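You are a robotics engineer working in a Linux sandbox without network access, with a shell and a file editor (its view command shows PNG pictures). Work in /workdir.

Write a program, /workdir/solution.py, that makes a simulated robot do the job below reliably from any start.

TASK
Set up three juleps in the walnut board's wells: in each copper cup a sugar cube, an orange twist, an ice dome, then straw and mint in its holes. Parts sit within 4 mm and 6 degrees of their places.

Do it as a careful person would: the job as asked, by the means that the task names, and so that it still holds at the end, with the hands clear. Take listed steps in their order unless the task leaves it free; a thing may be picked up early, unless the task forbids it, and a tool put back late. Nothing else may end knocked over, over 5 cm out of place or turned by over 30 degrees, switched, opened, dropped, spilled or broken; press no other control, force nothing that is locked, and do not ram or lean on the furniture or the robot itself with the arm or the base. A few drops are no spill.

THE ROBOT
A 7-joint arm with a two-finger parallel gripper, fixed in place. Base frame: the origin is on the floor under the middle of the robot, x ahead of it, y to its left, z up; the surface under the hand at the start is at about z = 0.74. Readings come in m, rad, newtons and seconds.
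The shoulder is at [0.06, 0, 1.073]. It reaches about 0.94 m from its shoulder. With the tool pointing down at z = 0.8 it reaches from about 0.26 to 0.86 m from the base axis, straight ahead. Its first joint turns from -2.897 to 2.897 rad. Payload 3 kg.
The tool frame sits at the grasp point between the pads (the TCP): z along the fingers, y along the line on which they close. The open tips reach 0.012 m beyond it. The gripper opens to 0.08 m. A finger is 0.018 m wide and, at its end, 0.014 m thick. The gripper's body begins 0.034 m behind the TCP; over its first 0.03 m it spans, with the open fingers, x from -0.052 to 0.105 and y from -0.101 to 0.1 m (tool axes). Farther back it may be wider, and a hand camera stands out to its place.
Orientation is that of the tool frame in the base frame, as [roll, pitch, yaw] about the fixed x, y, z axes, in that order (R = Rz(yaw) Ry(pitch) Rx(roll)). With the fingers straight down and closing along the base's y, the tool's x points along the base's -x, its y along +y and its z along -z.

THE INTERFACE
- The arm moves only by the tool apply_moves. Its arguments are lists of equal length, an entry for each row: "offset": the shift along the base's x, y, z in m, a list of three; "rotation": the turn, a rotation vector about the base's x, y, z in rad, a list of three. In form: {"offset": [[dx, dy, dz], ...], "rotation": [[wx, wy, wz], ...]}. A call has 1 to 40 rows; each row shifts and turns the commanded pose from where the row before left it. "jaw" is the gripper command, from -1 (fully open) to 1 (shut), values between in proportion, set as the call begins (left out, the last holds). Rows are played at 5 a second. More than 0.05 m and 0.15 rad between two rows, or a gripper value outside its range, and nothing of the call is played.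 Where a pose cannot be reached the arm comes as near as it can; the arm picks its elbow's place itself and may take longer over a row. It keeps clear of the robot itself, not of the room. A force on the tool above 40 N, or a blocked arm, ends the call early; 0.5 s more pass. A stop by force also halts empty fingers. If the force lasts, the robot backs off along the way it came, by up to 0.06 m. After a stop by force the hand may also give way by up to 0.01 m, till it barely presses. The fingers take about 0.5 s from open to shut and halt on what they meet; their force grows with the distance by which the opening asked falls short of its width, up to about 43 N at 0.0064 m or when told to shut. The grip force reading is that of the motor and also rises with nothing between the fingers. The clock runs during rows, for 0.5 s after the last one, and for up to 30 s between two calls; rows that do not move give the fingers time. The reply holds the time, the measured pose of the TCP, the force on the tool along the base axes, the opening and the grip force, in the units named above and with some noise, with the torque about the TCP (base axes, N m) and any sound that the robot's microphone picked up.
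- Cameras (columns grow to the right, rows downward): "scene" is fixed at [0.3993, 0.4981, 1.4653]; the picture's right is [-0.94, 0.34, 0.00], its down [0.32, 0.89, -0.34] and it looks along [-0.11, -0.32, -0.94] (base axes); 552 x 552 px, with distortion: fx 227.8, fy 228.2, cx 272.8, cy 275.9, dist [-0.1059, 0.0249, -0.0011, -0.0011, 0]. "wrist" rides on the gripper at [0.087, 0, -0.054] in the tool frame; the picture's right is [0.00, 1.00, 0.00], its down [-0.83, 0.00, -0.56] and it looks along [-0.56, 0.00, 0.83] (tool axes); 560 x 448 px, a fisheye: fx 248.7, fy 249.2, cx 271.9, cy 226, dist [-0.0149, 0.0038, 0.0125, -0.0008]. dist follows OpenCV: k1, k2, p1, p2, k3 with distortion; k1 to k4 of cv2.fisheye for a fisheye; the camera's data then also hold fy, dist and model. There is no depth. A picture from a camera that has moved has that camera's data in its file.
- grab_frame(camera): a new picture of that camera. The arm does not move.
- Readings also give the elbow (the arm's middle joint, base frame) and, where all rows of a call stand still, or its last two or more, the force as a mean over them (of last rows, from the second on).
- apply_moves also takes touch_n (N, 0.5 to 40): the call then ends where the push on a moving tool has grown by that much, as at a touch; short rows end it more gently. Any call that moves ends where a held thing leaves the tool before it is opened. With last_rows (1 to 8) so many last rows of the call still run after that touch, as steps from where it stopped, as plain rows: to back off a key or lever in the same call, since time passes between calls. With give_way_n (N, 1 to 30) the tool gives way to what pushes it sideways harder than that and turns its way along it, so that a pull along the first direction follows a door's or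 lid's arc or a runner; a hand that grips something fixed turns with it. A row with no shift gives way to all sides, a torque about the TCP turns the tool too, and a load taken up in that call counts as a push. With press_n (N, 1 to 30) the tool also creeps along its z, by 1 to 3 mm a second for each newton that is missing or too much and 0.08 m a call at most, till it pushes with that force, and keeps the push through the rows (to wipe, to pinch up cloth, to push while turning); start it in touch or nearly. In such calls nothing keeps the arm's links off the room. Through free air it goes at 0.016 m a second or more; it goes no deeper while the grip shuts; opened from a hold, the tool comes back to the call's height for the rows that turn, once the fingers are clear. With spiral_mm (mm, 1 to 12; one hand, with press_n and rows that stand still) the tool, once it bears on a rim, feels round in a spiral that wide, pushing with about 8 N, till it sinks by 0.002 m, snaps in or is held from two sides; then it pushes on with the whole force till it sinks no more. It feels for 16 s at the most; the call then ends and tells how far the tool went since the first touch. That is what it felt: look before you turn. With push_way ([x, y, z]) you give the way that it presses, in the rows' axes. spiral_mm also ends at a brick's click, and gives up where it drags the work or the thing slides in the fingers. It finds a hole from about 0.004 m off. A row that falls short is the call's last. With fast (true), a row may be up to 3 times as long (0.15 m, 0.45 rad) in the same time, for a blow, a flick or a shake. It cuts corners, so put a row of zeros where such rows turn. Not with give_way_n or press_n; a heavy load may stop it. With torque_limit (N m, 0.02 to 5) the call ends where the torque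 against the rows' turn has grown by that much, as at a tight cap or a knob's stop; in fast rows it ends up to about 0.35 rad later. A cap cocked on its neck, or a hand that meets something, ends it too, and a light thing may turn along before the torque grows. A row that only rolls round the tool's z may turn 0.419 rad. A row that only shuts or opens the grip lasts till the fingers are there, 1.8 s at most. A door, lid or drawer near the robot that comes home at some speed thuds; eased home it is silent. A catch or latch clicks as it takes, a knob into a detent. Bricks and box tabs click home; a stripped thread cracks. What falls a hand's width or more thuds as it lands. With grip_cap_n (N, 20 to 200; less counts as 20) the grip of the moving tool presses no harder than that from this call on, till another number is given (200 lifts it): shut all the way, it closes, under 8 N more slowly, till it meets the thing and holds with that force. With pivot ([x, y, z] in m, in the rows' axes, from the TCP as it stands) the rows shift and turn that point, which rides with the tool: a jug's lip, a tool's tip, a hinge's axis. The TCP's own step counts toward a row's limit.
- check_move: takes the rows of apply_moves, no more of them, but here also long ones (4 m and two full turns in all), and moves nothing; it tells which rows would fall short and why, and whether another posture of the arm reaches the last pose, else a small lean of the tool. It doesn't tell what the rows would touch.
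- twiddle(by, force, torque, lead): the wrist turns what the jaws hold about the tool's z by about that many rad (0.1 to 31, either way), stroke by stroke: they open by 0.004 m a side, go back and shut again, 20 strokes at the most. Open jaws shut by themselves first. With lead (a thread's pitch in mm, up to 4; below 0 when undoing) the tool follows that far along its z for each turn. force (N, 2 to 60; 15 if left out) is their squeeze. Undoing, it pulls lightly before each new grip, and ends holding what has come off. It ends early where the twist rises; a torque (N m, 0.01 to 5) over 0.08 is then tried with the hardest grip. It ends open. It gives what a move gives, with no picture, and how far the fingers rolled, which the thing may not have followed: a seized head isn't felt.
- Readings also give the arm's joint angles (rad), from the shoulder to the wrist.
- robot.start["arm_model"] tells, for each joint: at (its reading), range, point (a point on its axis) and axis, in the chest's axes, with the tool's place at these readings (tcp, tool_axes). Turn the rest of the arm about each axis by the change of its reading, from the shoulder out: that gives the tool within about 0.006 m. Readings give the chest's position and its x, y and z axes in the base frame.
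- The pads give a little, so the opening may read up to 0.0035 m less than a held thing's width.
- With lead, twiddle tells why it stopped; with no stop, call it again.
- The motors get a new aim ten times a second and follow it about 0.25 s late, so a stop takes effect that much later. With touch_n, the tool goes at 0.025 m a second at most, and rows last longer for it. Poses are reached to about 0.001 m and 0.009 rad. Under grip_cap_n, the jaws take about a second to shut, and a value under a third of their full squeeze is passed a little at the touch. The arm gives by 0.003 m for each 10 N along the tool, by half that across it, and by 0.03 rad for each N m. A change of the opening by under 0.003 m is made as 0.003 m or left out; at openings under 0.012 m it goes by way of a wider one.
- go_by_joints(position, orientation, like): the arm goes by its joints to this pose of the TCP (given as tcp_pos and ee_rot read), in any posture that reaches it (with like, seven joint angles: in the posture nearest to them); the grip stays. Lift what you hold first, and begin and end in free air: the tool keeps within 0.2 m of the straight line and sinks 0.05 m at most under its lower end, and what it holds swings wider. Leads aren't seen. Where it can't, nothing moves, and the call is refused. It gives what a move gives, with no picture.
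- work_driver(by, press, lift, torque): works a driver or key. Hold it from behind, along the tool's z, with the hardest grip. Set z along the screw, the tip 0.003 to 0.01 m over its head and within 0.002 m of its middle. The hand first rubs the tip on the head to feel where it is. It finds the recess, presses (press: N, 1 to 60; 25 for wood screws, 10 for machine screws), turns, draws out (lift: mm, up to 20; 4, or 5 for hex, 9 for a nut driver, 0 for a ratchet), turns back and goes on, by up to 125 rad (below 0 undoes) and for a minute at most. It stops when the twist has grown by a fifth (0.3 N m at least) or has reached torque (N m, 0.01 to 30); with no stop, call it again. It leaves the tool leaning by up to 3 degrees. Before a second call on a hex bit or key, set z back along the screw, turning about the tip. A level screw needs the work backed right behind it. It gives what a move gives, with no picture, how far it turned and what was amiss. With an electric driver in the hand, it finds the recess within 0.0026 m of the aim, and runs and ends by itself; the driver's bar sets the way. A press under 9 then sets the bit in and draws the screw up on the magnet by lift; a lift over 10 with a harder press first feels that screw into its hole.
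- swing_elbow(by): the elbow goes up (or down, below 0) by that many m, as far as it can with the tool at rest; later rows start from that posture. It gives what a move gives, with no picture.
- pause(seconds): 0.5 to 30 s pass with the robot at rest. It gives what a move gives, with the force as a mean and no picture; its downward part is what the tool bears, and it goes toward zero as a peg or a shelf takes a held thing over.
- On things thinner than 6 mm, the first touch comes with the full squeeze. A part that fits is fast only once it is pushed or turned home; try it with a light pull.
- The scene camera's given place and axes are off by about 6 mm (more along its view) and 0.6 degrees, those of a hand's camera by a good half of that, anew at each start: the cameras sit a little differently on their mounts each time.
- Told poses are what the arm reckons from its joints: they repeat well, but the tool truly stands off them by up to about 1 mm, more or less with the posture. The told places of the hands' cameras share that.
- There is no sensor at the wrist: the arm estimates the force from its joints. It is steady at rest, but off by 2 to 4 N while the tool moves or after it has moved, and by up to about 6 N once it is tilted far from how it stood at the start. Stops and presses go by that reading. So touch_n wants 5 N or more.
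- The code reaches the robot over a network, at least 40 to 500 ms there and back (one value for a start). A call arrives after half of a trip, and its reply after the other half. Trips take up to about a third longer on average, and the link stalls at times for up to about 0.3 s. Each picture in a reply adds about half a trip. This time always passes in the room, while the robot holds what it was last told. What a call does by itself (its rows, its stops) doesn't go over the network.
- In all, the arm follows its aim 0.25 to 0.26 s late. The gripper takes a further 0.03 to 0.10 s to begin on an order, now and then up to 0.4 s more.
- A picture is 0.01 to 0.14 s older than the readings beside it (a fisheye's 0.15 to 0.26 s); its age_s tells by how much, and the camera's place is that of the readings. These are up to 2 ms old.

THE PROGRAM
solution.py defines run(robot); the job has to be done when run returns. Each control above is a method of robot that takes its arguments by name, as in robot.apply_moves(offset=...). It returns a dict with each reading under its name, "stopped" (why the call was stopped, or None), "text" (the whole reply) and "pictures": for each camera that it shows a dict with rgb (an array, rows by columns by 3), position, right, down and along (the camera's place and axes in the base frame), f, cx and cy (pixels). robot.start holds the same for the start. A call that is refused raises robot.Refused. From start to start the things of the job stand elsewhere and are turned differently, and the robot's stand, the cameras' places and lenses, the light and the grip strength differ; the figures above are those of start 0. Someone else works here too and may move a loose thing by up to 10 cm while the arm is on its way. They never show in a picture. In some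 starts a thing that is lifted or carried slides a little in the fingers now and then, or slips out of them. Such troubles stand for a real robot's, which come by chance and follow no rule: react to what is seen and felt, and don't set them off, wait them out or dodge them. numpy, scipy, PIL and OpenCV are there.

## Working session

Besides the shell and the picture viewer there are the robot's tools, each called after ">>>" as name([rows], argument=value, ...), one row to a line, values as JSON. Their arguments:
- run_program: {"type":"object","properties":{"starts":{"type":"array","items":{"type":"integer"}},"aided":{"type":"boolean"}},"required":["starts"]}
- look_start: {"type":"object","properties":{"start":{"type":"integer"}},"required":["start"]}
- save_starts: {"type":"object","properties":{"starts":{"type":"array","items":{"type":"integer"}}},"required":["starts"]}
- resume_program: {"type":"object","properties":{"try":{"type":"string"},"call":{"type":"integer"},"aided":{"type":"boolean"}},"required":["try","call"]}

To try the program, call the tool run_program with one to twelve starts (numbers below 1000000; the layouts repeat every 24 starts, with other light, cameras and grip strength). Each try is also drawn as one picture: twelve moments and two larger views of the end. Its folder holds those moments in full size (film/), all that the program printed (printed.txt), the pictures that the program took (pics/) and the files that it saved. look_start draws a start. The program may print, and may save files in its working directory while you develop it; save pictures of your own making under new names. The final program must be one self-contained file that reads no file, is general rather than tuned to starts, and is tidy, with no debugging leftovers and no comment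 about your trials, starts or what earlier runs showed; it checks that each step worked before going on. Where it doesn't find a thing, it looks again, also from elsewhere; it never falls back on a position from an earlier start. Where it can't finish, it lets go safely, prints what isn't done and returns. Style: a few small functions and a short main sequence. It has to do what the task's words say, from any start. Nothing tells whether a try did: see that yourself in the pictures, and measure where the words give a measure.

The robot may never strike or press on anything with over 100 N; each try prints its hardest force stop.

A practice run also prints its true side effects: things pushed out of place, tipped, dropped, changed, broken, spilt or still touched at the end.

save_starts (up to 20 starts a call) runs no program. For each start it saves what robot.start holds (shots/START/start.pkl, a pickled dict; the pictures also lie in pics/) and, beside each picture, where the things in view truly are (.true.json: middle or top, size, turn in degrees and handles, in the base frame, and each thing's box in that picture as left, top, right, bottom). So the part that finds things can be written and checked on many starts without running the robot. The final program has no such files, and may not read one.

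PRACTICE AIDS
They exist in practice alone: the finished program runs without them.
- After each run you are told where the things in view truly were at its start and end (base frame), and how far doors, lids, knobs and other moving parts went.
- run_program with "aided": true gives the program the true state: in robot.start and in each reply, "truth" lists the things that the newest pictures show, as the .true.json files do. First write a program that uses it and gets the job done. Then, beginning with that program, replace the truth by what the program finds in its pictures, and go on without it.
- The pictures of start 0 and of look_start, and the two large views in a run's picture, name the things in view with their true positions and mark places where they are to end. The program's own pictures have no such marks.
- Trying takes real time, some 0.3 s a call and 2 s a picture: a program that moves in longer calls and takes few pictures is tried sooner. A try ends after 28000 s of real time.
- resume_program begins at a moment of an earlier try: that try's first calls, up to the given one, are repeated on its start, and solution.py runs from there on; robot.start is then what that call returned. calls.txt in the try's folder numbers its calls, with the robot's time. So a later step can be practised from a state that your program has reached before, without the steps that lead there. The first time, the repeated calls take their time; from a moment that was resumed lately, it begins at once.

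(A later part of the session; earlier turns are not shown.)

```bash
cd /workdir && cat src/a_geom.py src/c_pic.py src/e_find.py
```

```text
"""Sets up three juleps in the walnut board's wells, as the recipe card shows them.

The hand camera surveys the counter and finds the parts. Each part is then looked at closely, gripped in
a way that keeps the hand clear at both ends, put in its place and checked there.
"""
from collections import namedtuple
from contextlib import suppress
from copy import copy
from itertools import chain, islice, product

import cv2
import numpy as np
from scipy import ndimage
from scipy.optimize import least_squares
from scipy.spatial.transform import Rotation

UP = np.array([0.0, 0.0, 1.0])
TOOL_DOWN = np.diag([-1.0, 1.0, -1.0])
LENS = np.array([0.087, 0.0, -0.054])      # the hand camera's nominal place in the tool frame
PAD = (0.009, 0.0092, 0.0094)              # a finger pad's half width, thickness and reach beyond the TCP
FINGERTIP = 0.012

COUNTER = 0.74
FLOOR = 0.004                              # the thickness of a cup's floor, of the dish and of the ice pan
BOARD_SIZE = (0.135, 0.0475, 0.022)        # half length, half width, height
WELL_PITCH, WELL_RADIUS, WELL_DEPTH = 0.088, 0.0264, 0.010
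CUP_HEIGHT, CUP_MOUTH, CUP_FOOT, CUP_INSIDE = 0.095, 0.0282, 0.0251, 0.022
HOLE_HEIGHT, HOLE_DEPTH, HOLE_OFFSET, HOLE_RADIUS = 0.078, 0.056, 0.0125, 0.0041
HOLE_PLAY = 0.0027                         # of a stalk, from the middle of a dome's hole to each of its four walls
CUBE_SIDE, TWIST_TOP = 0.015, 0.0115
STICK, CROWN = 0.1245, 0.110               # the length of a straw or stalk; where a stalk's leaves sit
STRAW_RADIUS, STEM_RADIUS = 0.0035, 0.0022
BLOCK_DEPTH = 0.03                         # of the holes in which straws and stalks are stored
POKE_HEIGHT = 0.0028                       # of a stalk's tip over a cup's floor while it nudges

# outline: (height, radius) pairs. seat: where its foot belongs, in the frame of what carries it.
# grip: the height at which it is held. tilts: of the tool against its axis, the best first.
# sides: the yaws at which it can be gripped. turns: in how many positions round its axis it looks the same.
# width: between the pads. pinch: the opening asked to hold it. opening: to reach round it.
Kind = namedtuple("Kind", "name outline seat grip tilts sides turns width pinch opening")
ROUND = 24
ALL_ROUND = tuple(np.arange(ROUND) * 2 * np.pi / ROUND)
BOARD = Kind("walnut board", None, None, None, None, None, 2, None, None, None)
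CUP = Kind("copper cup", ((0, 0.026), (CUP_HEIGHT, 0.030)), (0, 0, BOARD_SIZE[2] - WELL_DEPTH),
           0.084, (0, 0.2, -0.2, 0.4, 0.6, 0.8, 1.0), ALL_ROUND, ROUND, 0.0585, 0.054, 0.072)
CUBE = Kind("sugar cube", ((0, 0.0105), (CUBE_SIDE, 0.0105)), (0, -0.009, FLOOR),
            0.0178, (0, 0.2, -0.2, 0.3, -0.3), ALL_ROUND[::6], 4, 0.0144, 0.011, 0.024)
TWIST = Kind("orange twist", ((0, 0.012), (0.014, 0.012)), (0, 0.0095, FLOOR),
             0.0132, (0, 0.2, -0.2, 0.3, -0.3), ALL_ROUND[::12], 1, 0.0144, 0.011, 0.023)
DOME = Kind("ice dome", ((0, 0.023), (0.05, 0.026), (0.052, 0.029), (0.066, 0.026), (0.076, 0.016), (0.08, 0.003)),
            (0, 0, 0.045), 0.056, (0, 0.15, -0.15, 0.3, -0.3, 0.55, 0.8, 1.0), ALL_ROUND[1::2], 2, 0.056, 0.051, 0.068)
STRAW = Kind("straw", ((0, STRAW_RADIUS), (STICK, STRAW_RADIUS)), (HOLE_OFFSET, 0, HOLE_HEIGHT - HOLE_DEPTH),
             0.113, (0, 0.2, -0.15, 0.4, 0.6), ALL_ROUND, ROUND, 0.007, 0.0069, 0.018)
MINT = Kind("mint stalk", ((0, STEM_RADIUS), (0.098, STEM_RADIUS), (0.103, 0.012), (CROWN, 0.0155), (0.118, 0.012),
                           (STICK, 0.003)), (-HOLE_OFFSET, 0, HOLE_HEIGHT - HOLE_DEPTH),
            CROWN, (0, 0.3, 0.75, 0.9, 0.62, 1.1, 1.3, 1.45), ALL_ROUND, ROUND, 0.030, 0.026, 0.039)
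KINDS = (BOARD, CUP, CUBE, TWIST, DOME, STRAW, MINT)


# ------------------------------------------------------------------ geometry

def unit(v):
    v = np.asarray(v, float)
    return v / (np.linalg.norm(v, axis=-1, keepdims=True) + 1e-12)


def turn(vector):
    return cv2.Rodrigues(np.asarray(vector, float))[0]


def turn_vector(matrix):
    return Rotation.from_matrix(matrix).as_rotvec()


def wrap(angle, period=2 * np.pi):
    return (angle + period / 2) % period - period / 2


def heading(angle):
    return np.array([np.cos(angle), np.sin(angle), 0.0])


def bearing(v):
    return np.arctan2(v[1], v[0])


def at_height(p, z):
    return np.array([p[0], p[1], z])


def apart(a, b):
    """Distance between two places, seen from above."""
    return np.hypot(a[0] - b[0], a[1] - b[1])


def facing(yaw, tilt=0.0):
    """Tool axes with the fingers down, the camera looking along yaw, and the fingers tilted that way."""
    return turn(yaw * UP) @ turn([0.0, -tilt, 0.0]) @ TOOL_DOWN


def swing(a, b):
    """The shortest rotation vector that turns direction a into direction b."""
    axis = np.cross(a, b)
    return unit(axis) * np.arctan2(np.linalg.norm(axis), np.dot(a, b))


def ramp(x, low, high):
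    """Goes from 0 at low to 1 at high."""
    return np.clip((x - low) / (high - low), 0.0, 1.0)


def circle(count):
    """Level directions all round."""
    angles = np.arange(count) * 2 * np.pi / count
    return np.c_[np.cos(angles), np.sin(angles), np.zeros(count)]


def ring_round(way, radius):
    """Eight offsets round a direction."""
    return radius * circle(8) @ turn(swing(UP, way)).T


def box_skin(low, high, step):
    """Points on the faces of a box."""
    axes = [np.linspace(a, b, int(abs(b - a) / step) + 2) for a, b in zip(low, high)]
    points = np.stack(np.meshgrid(*axes), -1).reshape(-1, 3)
    return points[((points == low) | (points == high)).any(1)]


def thinned(points, cell):
    """One point from each small cube of space."""
    return points[np.unique(np.round(points / cell) @ [1e8, 1e4, 1.0], return_index=True)[1]]


class Pose(namedtuple("Pose", "p R")):
    """A place and three axes. pose @ other chains poses, pose(points) carries points out of its frame."""

    def __matmul__(self, other):
        return Pose(self.p + self.R @ other.p, self.R @ other.R)

    def __call__(self, points):
        return self.p + np.asarray(points) @ self.R.T

    def inverse(self):
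        return Pose(-self.p @ self.R, self.R.T)

    def shifted(self, by):
        return Pose(self.p + by, self.R)

    def backed(self, by):
        return self.shifted(-by * self.R[:, 2])

    def spun(self, angle):
        return Pose(self.p, self.R @ turn(angle * UP))


class Part:
    """A thing of the job. Its frame sits under its middle, z along its axis, x to the right once it is in place."""

    def __init__(self, kind, foot, yaw=0.0, way=UP, quality=1.0):
        self.kind, self.quality = kind, quality
        self.pose = Pose(np.array(foot, float), turn(swing(UP, way)) @ turn(yaw * UP))

    foot = property(lambda self: self.pose.p)
    way = property(lambda self: self.pose.R[:, 2])
    yaw = property(lambda self: bearing(self.pose.R[:, 0]))
    middle = property(lambda self: self.pose(UP * (self.kind.outline[-1][0] / 2 if self.kind.outline else 0.0)))

    def face(self, yaw):
        """Of the positions that the pictures can't tell apart, takes the one nearest to yaw."""
        self.pose = self.pose.spun(yaw + wrap(self.yaw - yaw, 2 * np.pi / max(self.kind.turns, 2)) - self.yaw)
        return self


def skin(kind, step=0.0015):
    """Points on the surface of a thing, in its own frame."""
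    if kind is BOARD:
        return box_skin([-BOARD_SIZE[0], -BOARD_SIZE[1], BOARD_SIZE[2]], BOARD_SIZE, step)
    corners = np.array([(0.0, 0.0), *kind.outline, (kind.outline[-1][0], 0.0)])
    rings = np.vstack([np.linspace(a, b, int(np.linalg.norm(b - a) / step) + 2) for a, b in zip(corners, corners[1:])])
    return np.vstack([height * UP + radius * circle(int(2 * np.pi * radius / step) + 3) for height, radius in rings])


# ------------------------------------------------------------------ pictures

def told_axes(data):
    """A camera's right, down and along, as rows."""
    return Rotation.from_matrix([data["right"], data["down"], data["along"]]).as_matrix()


class Picture:
    """A picture of the hand camera, with the mapping between its pixels and the room."""

    def __init__(self, data, tool, width, mount, white):
        self.rgb, white = np.asarray(data["rgb"], np.uint8), np.float32(white)
        tones = np.log(cv2.GaussianBlur(np.float32(self.rgb), (0, 0), 0.6) / white + 0.04)
        self.layers = np.float16([(self.rgb / white).mean(2), tones.mean(2),
                                  tones[..., 0] - tones[..., 1], tones[..., 2] - tones[..., 1]])
        self.tool, self.width = tool, width
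        self.told_place, self.told_axes = np.array(data["position"], float), told_axes(data)
        self.K = np.array([[data["f"], 0, data["cx"]], [0, data["fy"], data["cy"]], [0, 0, 1.0]])
        self.dist = np.array(data["dist"], float)
        self.remount(mount)
        self.free = self.free_pixels()

    gray = property(lambda self: np.float32(self.layers[0]))
    light = property(lambda self: np.float32(self.layers[1]))
    red = property(lambda self: np.float32(self.layers[2]))
    blue = property(lambda self: np.float32(self.layers[3]))

    def remount(self, mount):
        """Applies the camera's measured offset from its told place: a turn and a shift in its own axes."""
        self.axes = turn(mount[:3]) @ self.told_axes
        self.place = self.told_place + mount[3:] @ self.told_axes

    def pixels(self, points):
        v = (np.asarray(points, np.float32) - np.float32(self.place)) @ np.float32(self.axes.T)
        r = np.hypot(v[..., 0], v[..., 1]) + 1e-9
        a = np.arctan2(r, v[..., 2])
        a2, k = a * a, np.float32(self.dist)
        scale = a * (1 + a2 * (k[0] + a2 * (k[1] + a2 * (k[2] + a2 * k[3])))) / r
        scale = np.where(a < 1.4, scale, 10 / r)
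        return v[..., :2] * scale[..., None] * np.float32(self.K.diagonal()[:2]) + np.float32(self.K[:2, 2])

    def own_rays(self, pixels):
        flat = cv2.fisheye.undistortPoints(np.array(pixels, float).reshape(-1, 1, 2), self.K, self.dist)
        return unit(np.c_[flat.reshape(-1, 2), np.ones(len(flat))]).reshape(np.shape(pixels)[:-1] + (3,))

    def rays(self, pixels):
        return self.own_rays(pixels) @ self.axes

    def on_level(self, pixels, z):
        rays = self.rays(pixels)
        return self.place + rays * (z - self.place[2]) / np.minimum(rays[..., 2:], -1e-3)

    def cover(self, mask, points):
        """Clears the pixels behind a convex body."""
        outline = cv2.convexHull(np.round(self.pixels(np.asarray(points))).astype(np.int32))
        cv2.fillConvexPoly(mask, outline, 0)

    def free_pixels(self):
        """The pixels that show the room: inside the lens circle and not hidden by the hand."""
        rows, columns = np.indices(self.rgb.shape[:2])
        radius = np.hypot(columns - self.K[0, 2], rows - self.K[1, 2])
        mask = (radius < 1.08 * self.K[0, 0]).astype(np.uint8)
        edge = self.pixels(self.tool([[0.021, y, -0.030] for y in np.linspace(-0.14, 0.14, 29)]))
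        mask[rows > np.interp(columns, edge[:, 0], edge[:, 1])] = 0
        for side in (-1, 1):
            for part in ([(0.014, -0.002, 0.016), (-0.012, -0.002, 0.018)],
                         [(-0.004, -0.002, 0.016), (-0.024, 0.002, 0.028), (-0.036, 0.002, 0.028)]):
                self.cover(mask, self.tool([[x, side * (self.width / 2 + y), z] for z, *ys in part
                                                 for y in ys for x in (-0.012, 0.012)]))
        mask[[0, -1]] = mask[:, [0, -1]] = 0
        return mask

    def view_of(self, points):
        """Where the points show, and how much this picture counts there."""
        pixels, offset = self.pixels(points), np.float32(self.place) - np.asarray(points, np.float32)
        square = (offset ** 2).sum(-1)
        return pixels, self.at(self.free, pixels) * np.maximum(offset[..., 2], 0.0) ** 2 / square ** 2

    @staticmethod
    def at(image, pixels):
        flat = pixels.reshape(-1, 2).astype(np.float32)
        padded = np.resize(flat, (-(-len(flat) // 256), 256, 2))
        values = cv2.remap(image, padded, None, cv2.INTER_LINEAR)
        return values.reshape((-1,) + image.shape[2:])[:len(flat)].reshape(pixels.shape[:-1] + image.shape[2:])


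class Grid:
    """Square cells over a patch of the counter."""

    def __init__(self, middle, reach, cell):
        self.cell = cell
        self.size = 2 * int(round(reach / cell)) + 1
        self.corner = np.array(middle[:2]) - cell * (self.size // 2)

    def points(self, z):
        rows, columns = np.indices((self.size, self.size))
        return np.float32(self.place(np.stack([columns, rows], -1), z))

    def place(self, cells, z):
        flat = self.corner + np.asarray(cells) * self.cell
        return np.concatenate([flat, np.broadcast_to(z, flat.shape[:-1])[..., None]], -1)

    def cells(self, points):
        return (np.asarray(points)[..., :2] - self.corner) / self.cell

    def round(self, middle, radius):
        """Tells which cells lie near a place."""
        return np.float32(np.linalg.norm(self.points(0.0)[..., :2] - middle[:2], axis=-1) < radius)

    def mean(self, image, inside, reach, yaw=0.0):
        """The mean of an image round each cell, over the offsets x, y (turned by yaw) where inside(x, y) holds."""
        count = int(reach / self.cell) + 1
        y, x = np.mgrid[-count:count + 1, -count:count + 1] * self.cell
        mask = inside(np.cos(yaw) * x + np.sin(yaw) * y, np.cos(yaw) * y - np.sin(yaw) * x).astype(np.float32)
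        return cv2.filter2D(image, -1, mask / mask.sum())

    def ring(self, image, inner, outer):
        return self.mean(image, lambda x, y: (np.hypot(x, y) >= inner) & (np.hypot(x, y) <= outer), outer)

    def box(self, image, yaw, length, width):
        return self.mean(image, lambda x, y: (abs(x) <= length) & (abs(y) <= width), np.hypot(length, width), yaw)

    def best(self, score, yaws, z):
        """The top value, place and yaw of a score that depends on a yaw."""
        (_, top, _, cell), yaw = max(((cv2.minMaxLoc(score(yaw)), yaw) for yaw in yaws), key=lambda found: found[0][1])
        return top, self.place(cell, z), yaw

    def peaks(self, score, least, spacing, z, most=12):
        """The places of a score's local maxima, the highest first."""
        top = ndimage.maximum_filter(score, int(2 * spacing / self.cell) + 1)
        cells = np.argwhere((score >= top) & (score > least))
        places = []
        for cell in cells[np.argsort(-score[tuple(cells.T)])][:20 * most]:
            if all(apart(self.place(cell[::-1], z), other) > spacing for other in places):
                places.append(self.place(cell[::-1], z))
        return places[:most]


def blend(pictures, layers, points):
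    """The mean over the pictures of what their layers show at the points."""
    total = weights = 0.0
    for picture, layer in zip(pictures, layers):
        pixels, weight = picture.view_of(points)
        weight = weight[..., None] if layer.ndim == 3 else weight
        total, weights = total + picture.at(layer, pixels) * weight, weights + weight
    return np.float32(total / (weights + 1e-3))


# ------------------------------------------------------------------ finding things by their edges

def steepest(profiles, span):
    """Where each profile rises most steeply, and by how much per metre."""
    slope = ndimage.gaussian_filter1d(profiles, 1.5, order=1, mode="nearest") / (span[1] - span[0])
    rows, best = np.arange(len(slope)), np.clip(slope.argmax(1), 1, len(span) - 2)
    before, top, after = slope[rows, best - 1], slope[rows, best], slope[rows, best + 1]
    shift = np.clip(0.5 * (before - after) / np.minimum(before - 2 * top + after, -1e-9), -1, 1)
    return span[best] + shift * (span[1] - span[0]), top


def fit_outline(pictures, outline, guess, slack, reaches=(0.005, 0.0025), shows=None, shade=lambda p: p.gray):
    """Fits an outline's figures to dark-to-bright edges; tells the share of the outline that was met.

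    outline(figures) gives level edges as points, each with the direction to its brighter side.
    """
    figures = guess = np.array(guess, float)
    slack = np.array(slack)
    for reach in reaches:
        points, normals = outline(figures)
        span, marks = np.linspace(-reach, reach, 21), []
        for picture in pictures:
            pixels, weight = picture.view_of(points[:, None] + span[:, None] * normals[:, None])
            offset, rise = steepest(picture.at(shade(picture), pixels), span)
            weight = weight.min(1) * (shows(picture, points, normals) if shows else 1.0)
            marks += [np.c_[np.arange(len(points)), np.tile(picture.place, (len(points), 1)),
                            points + offset[:, None] * normals, weight, rise][weight > 0]]
        marks = np.vstack(marks)
        if len(marks) < 12:
            return guess, 0.0
        index, lens, spot, clear = marks[:, 0].astype(int), marks[:, 1:4], marks[:, 4:7], ramp(marks[:, 8], 4, 20)
        weight = marks[:, 7] / marks[:, 7].max()

        def gaps(figures):
            points, normals = (part[index] for part in outline(figures))
            met = lens + (spot - lens) * ((points[:, 2] - lens[:, 2]) / (spot[:, 2] - lens[:, 2]))[:, None]
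            return ((met - points) * normals).sum(1) / 0.0005

        def misfit(figures):
            gap = gaps(figures)
            return np.r_[np.sqrt(weight * clear) * gap / (1 + gap ** 2) ** 0.35, (figures - guess) / slack]

        figures = least_squares(misfit, figures, x_scale=slack, max_nfev=30).x
    return figures, np.average(clear * (np.abs(gaps(figures)) < 2), weights=weight)


def rectangle(half_length, half_width, step):
    """Points round a rectangle, short of its corners, with their outward directions."""
    points, normals = [], []
    for side in (-1, 1):
        for t in np.linspace(-0.75, 0.75, max(int(1.5 * half_length / step), 5)):
            points.append([t * half_length, side * half_width, 0.0])
            normals.append([0.0, side, 0.0])
        for t in np.linspace(-0.75, 0.75, max(int(1.5 * half_width / step), 5)):
            points.append([side * half_length, t * half_width, 0.0])
            normals.append([side, 0.0, 0.0])
    return np.array(points), np.array(normals)


def far_side(picture, points, normals):
    """Tells which edges of a top face stand free against what lies behind them."""
    return ((points - picture.place) * normals).sum(1) > 0.0


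def fit_board(pictures, middle, yaw):
    points, normals = rectangle(*BOARD_SIZE[:2], 0.004)
    sides, ways = len(points), circle(36)
    points = np.vstack([points] + [ways * WELL_RADIUS + [k * WELL_PITCH, 0, 0] for k in (-1, 0, 1)])
    normals = np.vstack([normals, ways, ways, ways])
    well = np.arange(len(points)) >= sides

    def outline(f):
        grown = points + normals * np.where(well, f[4], f[3])[:, None]
        return grown @ turn(f[2] * UP).T + [f[0], f[1], COUNTER + BOARD_SIZE[2]], normals @ turn(f[2] * UP).T

    f, share = fit_outline(pictures, outline, [*middle[:2], yaw, 0, 0], [0.01, 0.01, 0.1, 1e-4, 1e-4],
                           (0.008, 0.004, 0.0025), lambda *edge: far_side(*edge) | well)
    return Part(BOARD, at_height(f, COUNTER), f[2], quality=share)


def find_boards(pictures, middle, reach):
    grid, (length, width, height) = Grid(middle, reach + BOARD_SIZE[0], 0.003), BOARD_SIZE
    walnut = blend(pictures, (ramp(p.red, 0.07, 0.15) * ramp(p.light, -0.15, -0.35) * ramp(p.blue, -0.42, -0.28)
                              for p in pictures), grid.points(COUNTER + height))
    score, middle, yaw = grid.best(
        lambda yaw: 3 * grid.box(walnut, yaw, length, width) - 2 * grid.box(walnut, yaw, length + 0.01, width + 0.01),
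        np.radians(np.arange(0, 180, 2)), COUNTER)
    return sure([fit_board(pictures, middle, yaw)] if score > 0.6 else [], 0.35)


def sure(parts, least):
    """The parts that were seen well enough, the best first, each once."""
    kept = []
    for part in sorted(parts, key=lambda part: -part.quality):
        if part.quality >= least and all(np.linalg.norm(part.middle - other.middle) > 0.008 for other in kept):
            kept.append(part)
    return kept


def fit_cup(pictures, rim):
    ways = circle(48)
    f, share = fit_outline(pictures, lambda f: (f[:3] + ways * f[3], ways), [*rim, CUP_MOUTH],
                           [0.01, 0.01, 0.002, 0.0003])
    foot = f[:3] - CUP_HEIGHT * UP
    return Part(CUP, at_height(foot, COUNTER) if foot[2] < COUNTER + 0.003 else foot, quality=share)


def find_cups(pictures, middle, reach, floor=COUNTER):
    grid = Grid(middle, reach + 0.035, 0.002)
    inside = blend(pictures, (ramp(p.light, -0.7, -1.4) * ramp(p.red - p.blue, 0.0, 0.2) for p in pictures),
                   grid.points(floor + CUP_HEIGHT))
    score = grid.ring(inside, 0.019, 0.026) - grid.ring(inside, 0.030, 0.035)
    return sure([fit_cup(pictures, rim) for rim in grid.peaks(score, 0.3, 0.03, floor + CUP_HEIGHT)], 0.5)


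def fit_near_arc(picture, middle, radius, reach, shade):
    """The middle of a level circle whose side towards the camera shows, and the share of that side that was met."""
    ways = circle(72)
    ways = ways[ways @ unit(at_height(picture.place - middle, 0.0)) > 0.35]
    f, share = fit_outline([picture], lambda f: (at_height(f, middle[2]) + ways * f[2], ways), [*middle[:2], radius],
                           [0.01, 0.01, 0.0001], (reach, 0.004, 0.0025), shade=shade)
    return at_height(f, middle[2]), share


def fit_held_cup(picture, pose):
    """The cup that hangs from the fingers about at this pose, measured by the edge of its foot against marble."""
    edge, share = fit_near_arc(picture, pose(0.0025 * UP), CUP_FOOT, 0.014, lambda p: 0.5 * ramp(p.red - p.blue, 0.45, 0.05))
    return hung(CUP, pose, edge - 0.0025 * pose.R[:, 2], pose(CUP.grip * UP), share)


def fit_well(picture, seat):
    """The seat in a well, measured by the edge of its mouth if that shows clearly."""
    mouth, share = fit_near_arc(picture, seat(WELL_DEPTH * UP), WELL_RADIUS, 0.005, lambda p: 0.5 * p.light)
    return Pose(mouth - WELL_DEPTH * UP, seat.R) if share > 0.6 else seat


def hung(kind, pose, foot, upper, quality=1.0):
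    """A part turned from a pose, no more than it takes to have its axis run from foot through upper."""
    part = Part(kind, foot, quality=quality)
    part.pose = Pose(foot, turn(swing(pose.R[:, 2], upper - foot)) @ pose.R)
    return part


def fit_dome(pictures, middle, yaw, slack=(0.005, 0.005, 0.002, 0.3, 0.0003)):
    ways, side = np.tile(circle(20), (2, 1)), np.repeat([-1.0, 1.0], 20)
    slope = np.outer(0.45 * side * ways[:, 0], UP)

    def outline(f):
        points = np.outer(side * HOLE_OFFSET, [1, 0, 0]) + (ways - slope) * f[4]
        return points @ turn(f[3] * UP).T + f[:3], ways @ turn(f[3] * UP).T

    f, share = fit_outline(pictures, outline, [*middle, yaw, HOLE_RADIUS], slack, (0.003, 0.002))
    return Part(DOME, f[:3] - HOLE_HEIGHT * UP, f[3], quality=share)


def dome_offset(picture, dome):
    """How far from its known place one picture shows a dome, if it shows it clearly."""
    seen = fit_dome([picture], dome.pose(HOLE_HEIGHT * UP), dome.yaw, (0.005, 0.005, 1e-5, 0.01, 1e-4))
    return at_height(seen.foot - dome.foot, 0.0) * (seen.quality > 0.5)


def find_domes(pictures, middle, reach, floor=COUNTER + FLOOR):
    grid, z = Grid(middle, reach + 0.022, 0.0012), floor + HOLE_HEIGHT
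    gray, cool = cv2.split(blend(pictures, (np.dstack([p.gray, p.blue - p.red]) for p in pictures), grid.points(z)))
    around = grid.ring(gray, 0.006, 0.009)
    score = (1 - grid.ring(gray, 0.0, 0.0035) / (around + 0.05)) * ramp(around, 0.35, 0.6)
    holes = grid.peaks(score * ramp(grid.ring(cool, 0.006, 0.009), 0.02, 0.1), 0.15, 0.006, z)
    return sure([fit_dome(pictures, (a + b) / 2, bearing(b - a)) for i, a in enumerate(holes) for b in holes[:i]
                 if abs(apart(a, b) - 2 * HOLE_OFFSET) < 0.004], 0.7)


def fit_cube(pictures, top):
    grid, half = Grid(top, 0.02, 0.0005), CUBE_SIDE / 2
    gray, near = blend(pictures, (p.gray for p in pictures), grid.points(top[2])), grid.round(top, 0.005)
    _, top, yaw = grid.best(lambda yaw: grid.box(gray, yaw, half, half) - grid.box(gray, yaw, 0.01, 0.01) + near,
                            np.radians(np.arange(0, 90, 5)), top[2])
    points, normals = rectangle(half, half, 0.001)

    def outline(f):
        return (points + normals * f[4]) @ turn(f[3] * UP).T + f[:3], -normals @ turn(f[3] * UP).T

    f, share = fit_outline(pictures, outline, [*top, yaw, 0.0], [0.003, 0.003, 0.0005, 0.2, 0.0003], (0.002, 0.0015),
                           lambda picture, points, normals: np.where(far_side(picture, points, -normals), 1.0, 0.3))
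    return Part(CUBE, f[:3] - CUBE_SIDE * UP, f[3], quality=share)


def find_cubes(pictures, middle, reach, floor=COUNTER + FLOOR):
    grid = Grid(middle, reach + 0.017, 0.0012)
    white = blend(pictures, (np.minimum(p.gray, 1.1) * ramp(p.red - p.blue, 0.3, 0.15) for p in pictures),
                  grid.points(floor + CUBE_SIDE))
    score = grid.ring(white, 0.0, 0.006) - grid.ring(white, 0.012, 0.017)
    return sure([fit_cube(pictures, top) for top in grid.peaks(score, 0.25, 0.008, floor + CUBE_SIDE)], 0.72)


def peel(picture):
    return ramp(picture.red, 0.15, 0.4) * ramp(picture.blue, -0.15, -0.5)


def fit_twist(pictures, top):
    """A twist by the two turns of its peel. They look the same from either end."""
    grid = Grid(top, 0.022, 0.0005)
    orange = blend(pictures, (peel(p) * np.minimum(p.gray / 0.5, 1.2) for p in pictures), grid.points(top[2]))
    near = grid.round(top, 0.006)

    def bands(x, y):
        return (abs(y) < 0.0075) & (abs(abs(x + 0.21 * y) - 0.005) < 0.0042)

    def beside(x, y):
        return (abs(y) < 0.011) & (abs(x + 0.21 * y) < 0.013) & ~bands(x, y)

    score, top, yaw = grid.best(
        lambda yaw: grid.mean(orange, bands, 0.015, yaw) - grid.mean(orange, beside, 0.019, yaw) + near,
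        np.radians(np.arange(0, 180, 2)), top[2])
    return Part(TWIST, top - TWIST_TOP * UP, yaw, quality=score - 1)


def find_twists(pictures, middle, reach, floor=COUNTER + FLOOR):
    grid = Grid(middle, reach + 0.018, 0.0012)
    orange = blend(pictures, map(peel, pictures), grid.points(floor + TWIST_TOP))
    score = grid.ring(orange, 0.0, 0.007) - 1.5 * grid.ring(orange, 0.014, 0.018)
    return sure([fit_twist(pictures, top) for top in grid.peaks(score, 0.5, 0.008, floor + TWIST_TOP)], 0.45)
```

```bash
cd /workdir && cat src/f_stick.py src/h_plan.py
```

```text
# ------------------------------------------------------------------ finding straws and stalks

def leaf(picture):
    return ramp(np.minimum(-1.5 * picture.red - 0.6 * picture.blue, -0.9 * picture.blue + 0.05), 0.08, 0.32)


def soot(picture):
    return ramp(picture.light, -0.5, -1.15) * ramp(picture.red, 0.3, 0.15)


def thin(layer):
    """What is left of a layer without its broad patches."""
    return cv2.morphologyEx(layer, cv2.MORPH_TOPHAT, cv2.getStructuringElement(cv2.MORPH_ELLIPSE, (19, 19)))


def agreed_points(pictures, layers, middle, reach):
    """Points in the room on which the marked pixels of several pictures agree."""
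    rng, cloud, levels = np.random.default_rng(0), [], COUNTER + np.arange(0.001, 0.14, 0.002)
    wide = [cv2.dilate(layer, np.ones((2, 2))) for layer in layers]
    for picture, layer in zip(pictures, layers):
        smooth = cv2.GaussianBlur(layer, (0, 0), 1.5)
        crest = (smooth >= cv2.dilate(smooth, np.ones((1, 3)))) | (smooth >= cv2.dilate(smooth, np.ones((3, 1))))
        pixels = np.argwhere(crest & (layer > 0.5) & (picture.free > 0))[:, ::-1]
        if len(pixels):
            ground = picture.on_level(pixels, COUNTER + 0.03)
            pixels = pixels[np.maximum(np.abs(ground - middle)[:, :2].max(1) - reach,
                                       np.linalg.norm(ground - picture.place, axis=1) - 0.5) < 0.03]
        if len(pixels):
            pixels = rng.permutation(pixels)[:700]
            rays = picture.rays(pixels)[:, None]
            points = picture.place + rays * (levels[:, None] - picture.place[2]) / rays[..., 2:]
            others = [k for k, other in enumerate(pictures) if other is not picture]
            support = blend([pictures[k] for k in others], [wide[k] for k in others], points)
            cloud.append(points[np.arange(len(points)), support.argmax(1)][support.max(1) > 0.45])
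    return np.vstack(cloud + [np.zeros((0, 3))])


def straight_runs(cloud, most=8):
    """Stretches of a stick's length that a cloud covers well, as their middle and direction."""
    rng, runs, cloud = np.random.default_rng(0), [], thinned(cloud, 0.002)
    while len(cloud) > 10 and len(runs) < most:
        best = (0, None)
        for a in cloud[rng.integers(len(cloud), size=150)]:
            near = cloud[np.linalg.norm(cloud - a, axis=1) < 0.1] - a
            ways = unit(rng.permutation(near[np.linalg.norm(near, axis=1) > 0.03])[:30])
            along = ways @ near.T
            close = (near ** 2).sum(1) - along ** 2 < 0.0025 ** 2
            for k in np.argsort(-close.sum(1))[:6]:
                covered = len(np.unique(np.round(along[k, close[k]] / 0.004)))
                if covered > best[0]:
                    best = (covered, near[close[k]] + a)
        if best[0] < 9:
            break
        middle = best[1].mean(0)
        way = np.linalg.svd(best[1] - middle, full_matrices=False)[2][0]
        runs.append((middle, way))
        along = (cloud - middle) @ way
        cloud = cloud[(np.linalg.norm(cloud - middle - np.outer(along, way), axis=1) > 0.007) | (abs(along) > 0.1)]
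    return runs


def fit_line(pictures, layers, start, end, radius):
    """Fits a stretch of a stick to the stripes that it makes in the pictures; tells the share that was met."""
    share = 0.0
    for reach in (0.005, 0.003):
        way, steps = unit(end - start), np.linspace(0, 1, 24)[:, None]
        points, span, marks = start + steps * (end - start), np.arange(-40, 41) * (reach + 2 * radius) / 40, []
        stripe = np.where(np.abs(span) < radius, 1.0, -1.0)[np.abs(span) < 2 * radius]
        for picture, layer in zip(pictures, layers):
            across = unit(np.cross(way, points - picture.place))
            pixels, weight = picture.view_of(points[:, None] + span[:, None] * across[:, None])
            slant = np.linalg.norm(np.cross(way, unit(points - picture.place)), axis=1)
            match = ndimage.correlate1d(picture.at(layer, pixels), 2 * stripe / len(stripe), mode="nearest")
            match[:, np.abs(span) > reach] = -1.0
            crest = np.maximum(match - 0.7 * match.max(1, keepdims=True), 0.0) + 1e-9
            spot = points + across * (crest @ span / crest.sum(1))[:, None]
            normal = unit(np.cross(way, spot - picture.place))
            marks.append(np.c_[steps, normal, (normal * spot).sum(1), weight.min(1) * slant ** 2, match.max(1)])
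        marks = np.vstack(marks)
        step, normal, level = marks[:, :1], marks[:, 1:4], marks[:, 4]
        weight, clear = marks[:, 5] / (marks[:, 5].max() + 1e-9), ramp(marks[:, 6], 0.15, 0.45)
        rows = np.c_[(1 - step) * normal, step * normal]
        ends = prior = np.r_[start, end]
        for _ in range(8):
            gap = (rows @ ends - level) / 0.0006
            trust = weight * clear / (1 + gap ** 2)
            ends = prior + np.linalg.solve((rows.T * trust) @ rows + 0.01 * np.eye(6), (rows.T * trust) @ (level - rows @ prior))
        start, end = ends[:3], ends[3:]
        share = (weight * clear * (np.abs(gap) < 2)).sum() / (weight.sum() + 1e-9)
    return start, end, share


def line_end(pictures, layers, guess, way, reach):
    """Where a stripe that runs along way stops, near the guess, and how sharply."""
    span = np.arange(-reach, reach, 0.0004)
    profile = blend(pictures, layers, guess + np.outer(span, way))
    drop = -ndimage.gaussian_filter1d(profile, 5.0, order=1, mode="nearest")
    return guess + span[drop.argmax()] * way, drop.max() * 12.5


def fit_mint(pictures, middle, way):
    """The stalk whose stem runs through middle."""
    layers, span = [leaf(p) for p in pictures], np.arange(-0.11, 0.11, 0.002)
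    line = middle + np.outer(span, way)
    green = [ramp(-1.5 * p.red - 0.6 * p.blue, 0.12, 0.3) for p in pictures]
    bulk = ndimage.gaussian_filter1d(blend(pictures, green, line[:, None] + ring_round(way, 0.007)).mean(1), 2.5)
    core, options = blend(pictures, layers, line), []
    for side in (1, -1):
        behind = side * (span[:, None] - span)
        stem = (behind > 0.015) & (behind < CROWN)
        score = np.minimum(bulk, 0.6) + 0.2 * bulk + (stem * (core - bulk)).sum(1) / 47
        options.append((score.max(), side, score.argmax()))
    _, side, at = max(options)
    low, high, share = fit_line(pictures, layers, line[at] - 0.1 * side * way, line[at] - 0.022 * side * way, STEM_RADIUS)
    way = unit(high - low)
    foot, sharp = line_end(pictures, layers, low - 0.011 * way, -way, 0.008)
    if sharp < 0.3:
        foot = low + (0.1 - CROWN) * way
    grounded = min(foot[2], (foot + CROWN * way)[2] - 0.012) < COUNTER + 0.03
    return Part(MINT, foot, bearing(way), way, quality=share * (bulk[at] > 0.3) * grounded)


def find_mint(pictures, middle, reach):
    cloud = agreed_points(pictures, [thin(leaf(p)) for p in pictures], middle, reach + 0.06)
    return sure([fit_mint(pictures, *run) for run in straight_runs(cloud)], 0.42)


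def fit_straw(pictures, middle, way):
    """The straw that runs through middle, measured from its upper end."""
    layers, way = [soot(p) for p in pictures], way * np.sign(way[2] + 1e-9)
    low, high, _ = fit_line(pictures, layers, middle - 0.025 * way, middle + 0.025 * way, STRAW_RADIUS)
    way = unit(high - low)
    line = (low + high) / 2 + np.outer(np.arange(-0.02, 0.11, 0.002), way)
    stripe = blend(pictures, layers, line) - blend(pictures, layers, line[:, None] + ring_round(way, 0.009)).mean(1)
    top = line[np.argmax(np.cumsum(stripe - 0.25))]
    low, high, share = fit_line(pictures, layers, top - 0.08 * way, top - 0.008 * way, STRAW_RADIUS)
    way = unit(high - low)
    top, _ = line_end(pictures, layers, high + 0.008 * way, way, 0.012)
    foot = top - STICK * way
    if way[2] > 0.95 and abs(foot[2] - COUNTER - 0.012) < 0.014:
        return Part(STRAW, foot + (COUNTER + 0.006 - foot[2]) * way, way=way, quality=share)
    return Part(STRAW, foot, way=way, quality=0.0)


def find_straws(pictures, middle, reach):
    cloud = agreed_points(pictures, [thin(soot(p)) for p in pictures], middle, reach)
    return sure([fit_straw(pictures, *run) for run in straight_runs(cloud[cloud[:, 2] > COUNTER + 0.04], 12)], 0.6)


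def stain(kind, picture):
    return leaf(picture) if kind is MINT else soot(picture)


def fit_planted(kind, pictures, seat):
    """The straw or stalk that stands in a dome's hole."""
    layers = [stain(kind, picture) for picture in pictures]
    rises = np.linspace(0.006, 0.034 if kind is MINT else 0.062, 8)[:, None]
    trials = np.stack(np.meshgrid(*[np.linspace(-1, 1, count) for count in (7, 7, 1, 13, 13, 1)]), -1).reshape(-1, 1, 6)
    lines = seat + HOLE_DEPTH * UP + trials[..., :3] * [0.0045, 0.0045, 0] + rises * (UP + trials[..., 3:] * [0.16, 0.16, 0])
    line = lines[blend(pictures, [cv2.GaussianBlur(layer, (0, 0), 2) for layer in layers], lines).mean(1).argmax()]
    low, high, share = fit_line(pictures, layers, line[0], line[-1], kind.outline[0][1])
    way = unit(high - low)
    return Part(kind, low + way * (seat[2] - low[2]) / way[2], way=way, quality=share)


def straw_end(picture, guess, way, reach):
    """How far beyond the guess a straw that runs along way ends, and how sharply that end stands out."""
    span = np.linspace(-reach, reach, 61)
    pixels = picture.pixels(guess + np.outer([-0.001, 0, 0.001], picture.tool.R[:, 1])[:, None] + np.outer(span, way))
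    gray = picture.at(picture.gray, pixels).mean(0, keepdims=True)
    return steepest(gray, span)[0][0], steepest(np.log(gray + 0.05), span)[1][0]


def slide_of(picture, pose):
    """How far a straw that was held at this pose has slid up between the fingers, as far as its upper end shows."""
    top, way = pose(STICK * UP), pose.R[:, 2]
    top = top + STRAW_RADIUS * unit(np.cross(way, np.cross(way, picture.place - top)))
    slide, sharp = straw_end(picture, top, way, 0.012)
    row = top + (slide - 0.002) * way + np.outer([-0.006, 0, 0.006], picture.tool.R[:, 1])
    left, middle, right = picture.at(picture.gray, picture.pixels(row))
    return slide if sharp > 750 and (slide < 0.003 or min(left, right) > 1.4 * middle) else 0.0


def fit_held(picture, kind, pose):
    """The straw or stalk that hangs from the fingers about at this pose, measured by its free end."""
    layers, radius = [stain(kind, picture)], kind.outline[0][1]
    length = pose.inverse()(picture.tool.p)[2]
    low, high, share = fit_line([picture], layers, pose(0.008 * UP), pose((length - 0.03) * UP), radius)
    way = unit(high - low)
    end, sharp = line_end([picture], layers, low - 0.008 * way, -way, 0.025)
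    if kind is STRAW:
        end = end - way * straw_end(picture, end, -way, 0.02)[0]
    lens = picture.place + radius * unit(np.cross(way, np.cross(end - picture.place, way)))
    top, ray = high + 0.03 * way - lens, unit(end - picture.place)
    foot = lens + ray * (ray @ top + np.sqrt(max((ray @ top) ** 2 - top @ top + length ** 2, 0.0)))
    return hung(kind, pose, foot, lens + top, share * (sharp > 0.3))


def still_shows(picture, part):
    """Tells whether a picture from just over a part shows it where it is thought to be."""
    kind = part.kind
    if kind in (STRAW, MINT):
        line = part.pose(np.outer(np.linspace(0.06, 0.115, 12), UP))
        return blend([picture], [cv2.dilate(stain(kind, picture), np.ones((7, 7)))], line).mean() > 0.5
    if part.way[2] < 0.9:
        return True
    seen, least = {CUP: lambda: (fit_cup([picture], part.pose(CUP_HEIGHT * UP)), 0.55),
                   DOME: lambda: (fit_dome([picture], part.pose(HOLE_HEIGHT * UP), part.yaw), 0.6),
                   CUBE: lambda: (fit_cube([picture], part.pose(CUBE_SIDE * UP)), 0.6),
                   TWIST: lambda: (fit_twist([picture], part.pose(TWIST_TOP * UP)), 0.35)}[kind]()
    return seen.quality > least and apart(seen.foot, part.foot) < 0.004


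FINDERS = {BOARD.name: find_boards, CUP.name: find_cups, CUBE.name: find_cubes, TWIST.name: find_twists,
           DOME.name: find_domes, STRAW.name: find_straws, MINT.name: find_mint}


def find(kind, pictures, middle, reach, **where):
    """The things of a kind that the pictures show within reach of a place, the best seen first."""
    return [part for part in FINDERS[kind.name](pictures, middle, reach, **where) if apart(part.middle, middle) < reach]


# ------------------------------------------------------------------ choosing a grip

def tips(pose):
    """The corners of the fingertips, seen along the line on which they close."""
    return pose([[-PAD[0], 0, FINGERTIP], [PAD[0], 0, FINGERTIP]])


def grasp_on(kind, tilt, yaw):
    """The tool's pose in a part's frame. Leaves, and things taken aslant, are held nearer to the fingertips."""
    if kind in (CUBE, TWIST):
        return Pose((kind.grip - PAD[2] + (0.004 if kind is CUBE else 0.008) * abs(tilt)) * UP, facing(yaw, tilt)).backed(PAD[2])
    return Pose(kind.grip * UP, facing(yaw, tilt)).backed(0.004 * (kind is MINT or abs(tilt) > 0.5))


def girth(part, tool):
    """How wide a part is between the pads of a tool at this pose. A stalk's crown is a little flattened."""
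    return part.kind.width * (1 - 0.2 * (part.kind is MINT) * (part.way @ tool.R[:, 1]) ** 2)


def crown_grasps(stalk):
    """Tool poses that take a lying stalk by its leaves from any side, with the fingers beside its stem,
    each with a cost for how near to the pads' edges it holds them."""
    crown, options = stalk.pose(CROWN * UP), []
    for yaw, tilt, roll in product(ALL_ROUND, np.outer([1, -1], [0.04, 0.12, 0.2, 0.32, 0.5, 0.75]).flat, (0.0, 0.2, -0.2)):
        R = facing(yaw, tilt) @ turn([roll, 0.0, 0.0])
        if stalk.way @ R[:, 2] < -0.8:
            continue
        stem = np.outer(np.linspace(-0.06, -0.01, 26), stalk.way @ R)
        stem = stem[np.abs(stem[:, 1]) > 0.012]
        for aside, depth in product((0.0, 0.005, -0.005, 0.0085, -0.0085), (0.001, 0.0065, 0.01, 0.014)):
            pose = Pose(crown - R @ [aside, 0.0, depth], R)
            beside = np.maximum(np.abs(stem[:, 0] + aside) - PAD[0], stem[:, 2] + depth - FINGERTIP)
            if (beside[np.abs(stem[:, 1]) < 0.036] > STEM_RADIUS + 0.0007).all():
                options.append((pose, 0.5 * abs(roll) + 80 * abs(aside) + 100 * depth + 3 * (abs(aside) + depth > 0.0135)))
    return options


def parting(kind):
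    """The opening that lets go of a part."""
    return kind.opening if kind in (CUP, DOME, MINT) else kind.width + 0.005


def release_pose(kind, seat, grasp):
    """The tool's pose for letting go of a part over its seat, the fingertips just clear of the cup or the straw."""
    pose = seat @ grasp
    if kind is STRAW:
        return pose.shifted(UP * max(seat.p[2] + STRAW.grip - 0.003 - pose.p[2], 0.0))
    if kind is CUP or (kind is MINT and abs(pose.R[:, 0] @ seat.R[:, 0]) > 0.99):
        return pose
    top = seat.p[2] + (STICK + 0.003 if kind is MINT else CUP_HEIGHT - kind.seat[2] + 0.0015)
    return pose.shifted(UP * (top - tips(pose)[:, 2].min()))


def clear_of_counter(pose, opening):
    """The tool's pose, raised if the hand would touch the counter at this opening."""
    return pose.shifted(UP * max(COUNTER + 0.002 - pose(hand_skin(opening))[:, 2].min(), 0.0))


def sight_line(grasp):
    """Points between the camera and the foot of a held stick, in the tool frame."""
    return np.linspace(LENS, grasp.inverse()(0.03 * UP), 40)[:-4]


class Planner:
    """Weighs tool poses by the room round the hand and by the arm's reach."""
    LIMIT = 11.0

    def __init__(self, joints, relief):
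        self.joints, self.relief, self.shunned = joints, relief, []

    def cost(self, pose, hand):
        lean = np.arccos(np.clip(-pose.R[2, 2], -1, 1))
        if lean > 1.55:
            return np.inf
        failed = sum(np.linalg.norm(pose.p - other.p) < 0.012 and np.abs(pose.R - other.R).max() < 0.4
                     for other in self.shunned)
        return max(self.relief.fine(pose(hand)), self.relief.fine(pose.backed(0.04)(hand))) + 0.3 * lean ** 2 + 3 * failed

    def strain(self, pose, rise):
        """The cost of reaching a pose, and the same pose this much higher, with the arm."""
        postures = []
        for near in (pose, pose.backed(0.03), pose.shifted(rise * UP)):
            postures.append(self.joints.solve(near))
            if postures[-1] is None:
                return np.inf
        forearm = self.joints.forearm(postures[0])
        return self.relief.fine(forearm) + 0.3 * self.relief.fine(forearm - 0.03 * UP) + self.joints.unease(postures[0])

    def costs(self, poses, hand, rise=0.025):
        """The cost of each pose; those out of reach, and those much worse than the best, count as impossible."""
        costs, best = np.array([self.cost(pose, hand) for pose in poses]), np.inf
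        for k in np.argsort(costs):
            costs[k] += self.strain(poses[k], rise) if costs[k] < min(self.LIMIT, best + 4) else np.inf
            best = min(best, costs[k])
        return np.where(costs < self.LIMIT, costs, np.inf)

    def best(self, options, opening):
        """The least cost among poses that each bring a cost of their own, and the pose that has it."""
        hand, best = hand_skin(opening), (np.inf, None)
        for pose, cost in sorted(options, key=lambda option: option[1]):
            for weigh in (lambda: self.cost(pose, hand), lambda: self.strain(pose, 0.02)):
                cost += weigh() if cost < min(best[0], self.LIMIT) else np.inf
            if cost < min(best[0], self.LIMIT):
                best = (cost, pose)
        return best

    def grasp(self, part, seat, at_pick, at_seat):
        """The cost of the best way to take a part to its seat, the grasp, and the seat's turn that goes with it,
        given what else stands about at either end."""
        kind, best = part.kind, (np.inf, None, 0.0)
        yaws, rise = np.array(kind.sides), 0.07 if kind in (DOME, STRAW, MINT) else 0.025
        spin = np.abs(wrap(yaws[:, None] - yaws))
        alike = np.abs(wrap(spin, 2 * np.pi / kind.turns)) < 1e-6
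        turning = np.where(alike, 0.0 if kind.turns == ROUND else 0.3 * (spin > 0.1), np.inf)
        picking, seating = self.among(at_pick), self.among(at_seat)
        for rank, tilt in enumerate(kind.tilts):
            grasps = [grasp_on(kind, tilt, yaw) for yaw in yaws]
            slant = 0.15 * rank + 1.5 * (kind in (CUBE, TWIST) and rank > 0)
            if slant < best[0]:
                pick = picking.costs([part.pose @ grasp for grasp in grasps], hand_skin(kind.opening)) + slant
                if pick.min() < best[0]:
                    hand = np.vstack([hand_skin(parting(kind))] + [sight_line(grasps[0])] * (kind is MINT))
                    total = pick[:, None] + turning + seating.costs([release_pose(kind, seat, g) for g in grasps], hand, rise)
                    i, j = np.unravel_index(total.argmin(), total.shape)
                    best = min(best, (total[i, j], grasps[i], yaws[j] - yaws[i]), key=lambda option: option[0])
        return best

    def stirring(self, seat, tilt):
        """The least cost of stirring round a seat with a stalk that is held at this tilt, and the tool's axes for it."""
        grasps = [grasp_on(MINT, tilt, yaw) for yaw in ALL_ROUND]
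        roaming = np.vstack([hand_skin(MINT.width) + way @ grasps[0].R for way in 0.016 * circle(4)])
        costs = self.costs([seat @ grasp for grasp in grasps], roaming, 0.11)
        return costs.min(), seat.R @ grasps[costs.argmin()].R

    def poker(self, stalk, seat):
        """The cost of the best way to take a stalk and stir round a seat with it, the grasp, and the tool's axes there."""
        best = (np.inf, None, None)
        for tilt in (0.75, 0.62, 0.9, 1.1):
            grasps = [grasp_on(MINT, tilt, yaw) for yaw in ALL_ROUND]
            pick = self.costs([stalk.pose @ grasp for grasp in grasps], hand_skin(MINT.opening)) + tilt
            if pick.min() < best[0]:
                work, axes = self.stirring(seat, tilt)
                best = min(best, (pick.min() + work, grasps[pick.argmin()], axes), key=lambda option: option[0])
        return best

    def raking(self, stalk):
        """The cost and the way of a thin tip that takes a lying stalk to where its leaves are easy to grip.
        The tip pushes it backward by its head, or rolls it round its foot by its neck."""
        start = Pose(at_height(stalk.foot, 0.0), turn(bearing(stalk.way) * UP))
        lying, bends = start.inverse() @ stalk.pose, np.array([0.35, 0.7, 1.1])
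        body, head, neck = lying(skin(MINT, 0.003)), lying(STICK * UP) - 0.01 * UP, lying(0.085 * UP) - 0.006 * UP
        grips = [(start.inverse() @ pose, cost) for pose, cost in crown_grasps(stalk) if cost < 0.8][::7]
        fouled, best = self.relief.fouls(start(body)), (np.inf, [])
        for touch, gap, moves in ((head, [0.0045, 0, 0], product((0.04, 0.08), (0, *bends[:2], *-bends[:2]))),
                                  (neck, [0, -0.008, 0], product([0], bends)), (neck, [0, 0.008, 0], product([0], -bends))):
            work = self.stirring(Pose(start(touch + gap), np.eye(3)), 0.75)[0]
            for back, angle in moves:
                frames = [start @ Pose(-share * back * heading(share * angle / 2), turn(share * angle * UP))
                          for share in np.linspace(0, 1, 7)]
                way = [start(touch + gap)] + [frame(touch) for frame in frames]
                cost = (0.5 * (work + self.relief.fine(np.array(way))) + 10 * back * abs(angle)
                        + 10 * (max(self.relief.fouls(frame(body)) for frame in frames) - fouled)
                        + 5 * np.mean(~self.relief.counter[self.relief.cells(frames[-1](body))]))
                if cost < best[0]:
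                    grip = self.best([(frames[-1] @ pose, own) for pose, own in grips], MINT.opening)[0]
                    best = min(best, (cost + min(grip, self.LIMIT), way), key=lambda option: option[0])
        return best

    def among(self, parts):
        """A planner for which these parts stand about."""
        planner = copy(self)
        planner.relief = copy(self.relief).stand(parts)
        return planner
```

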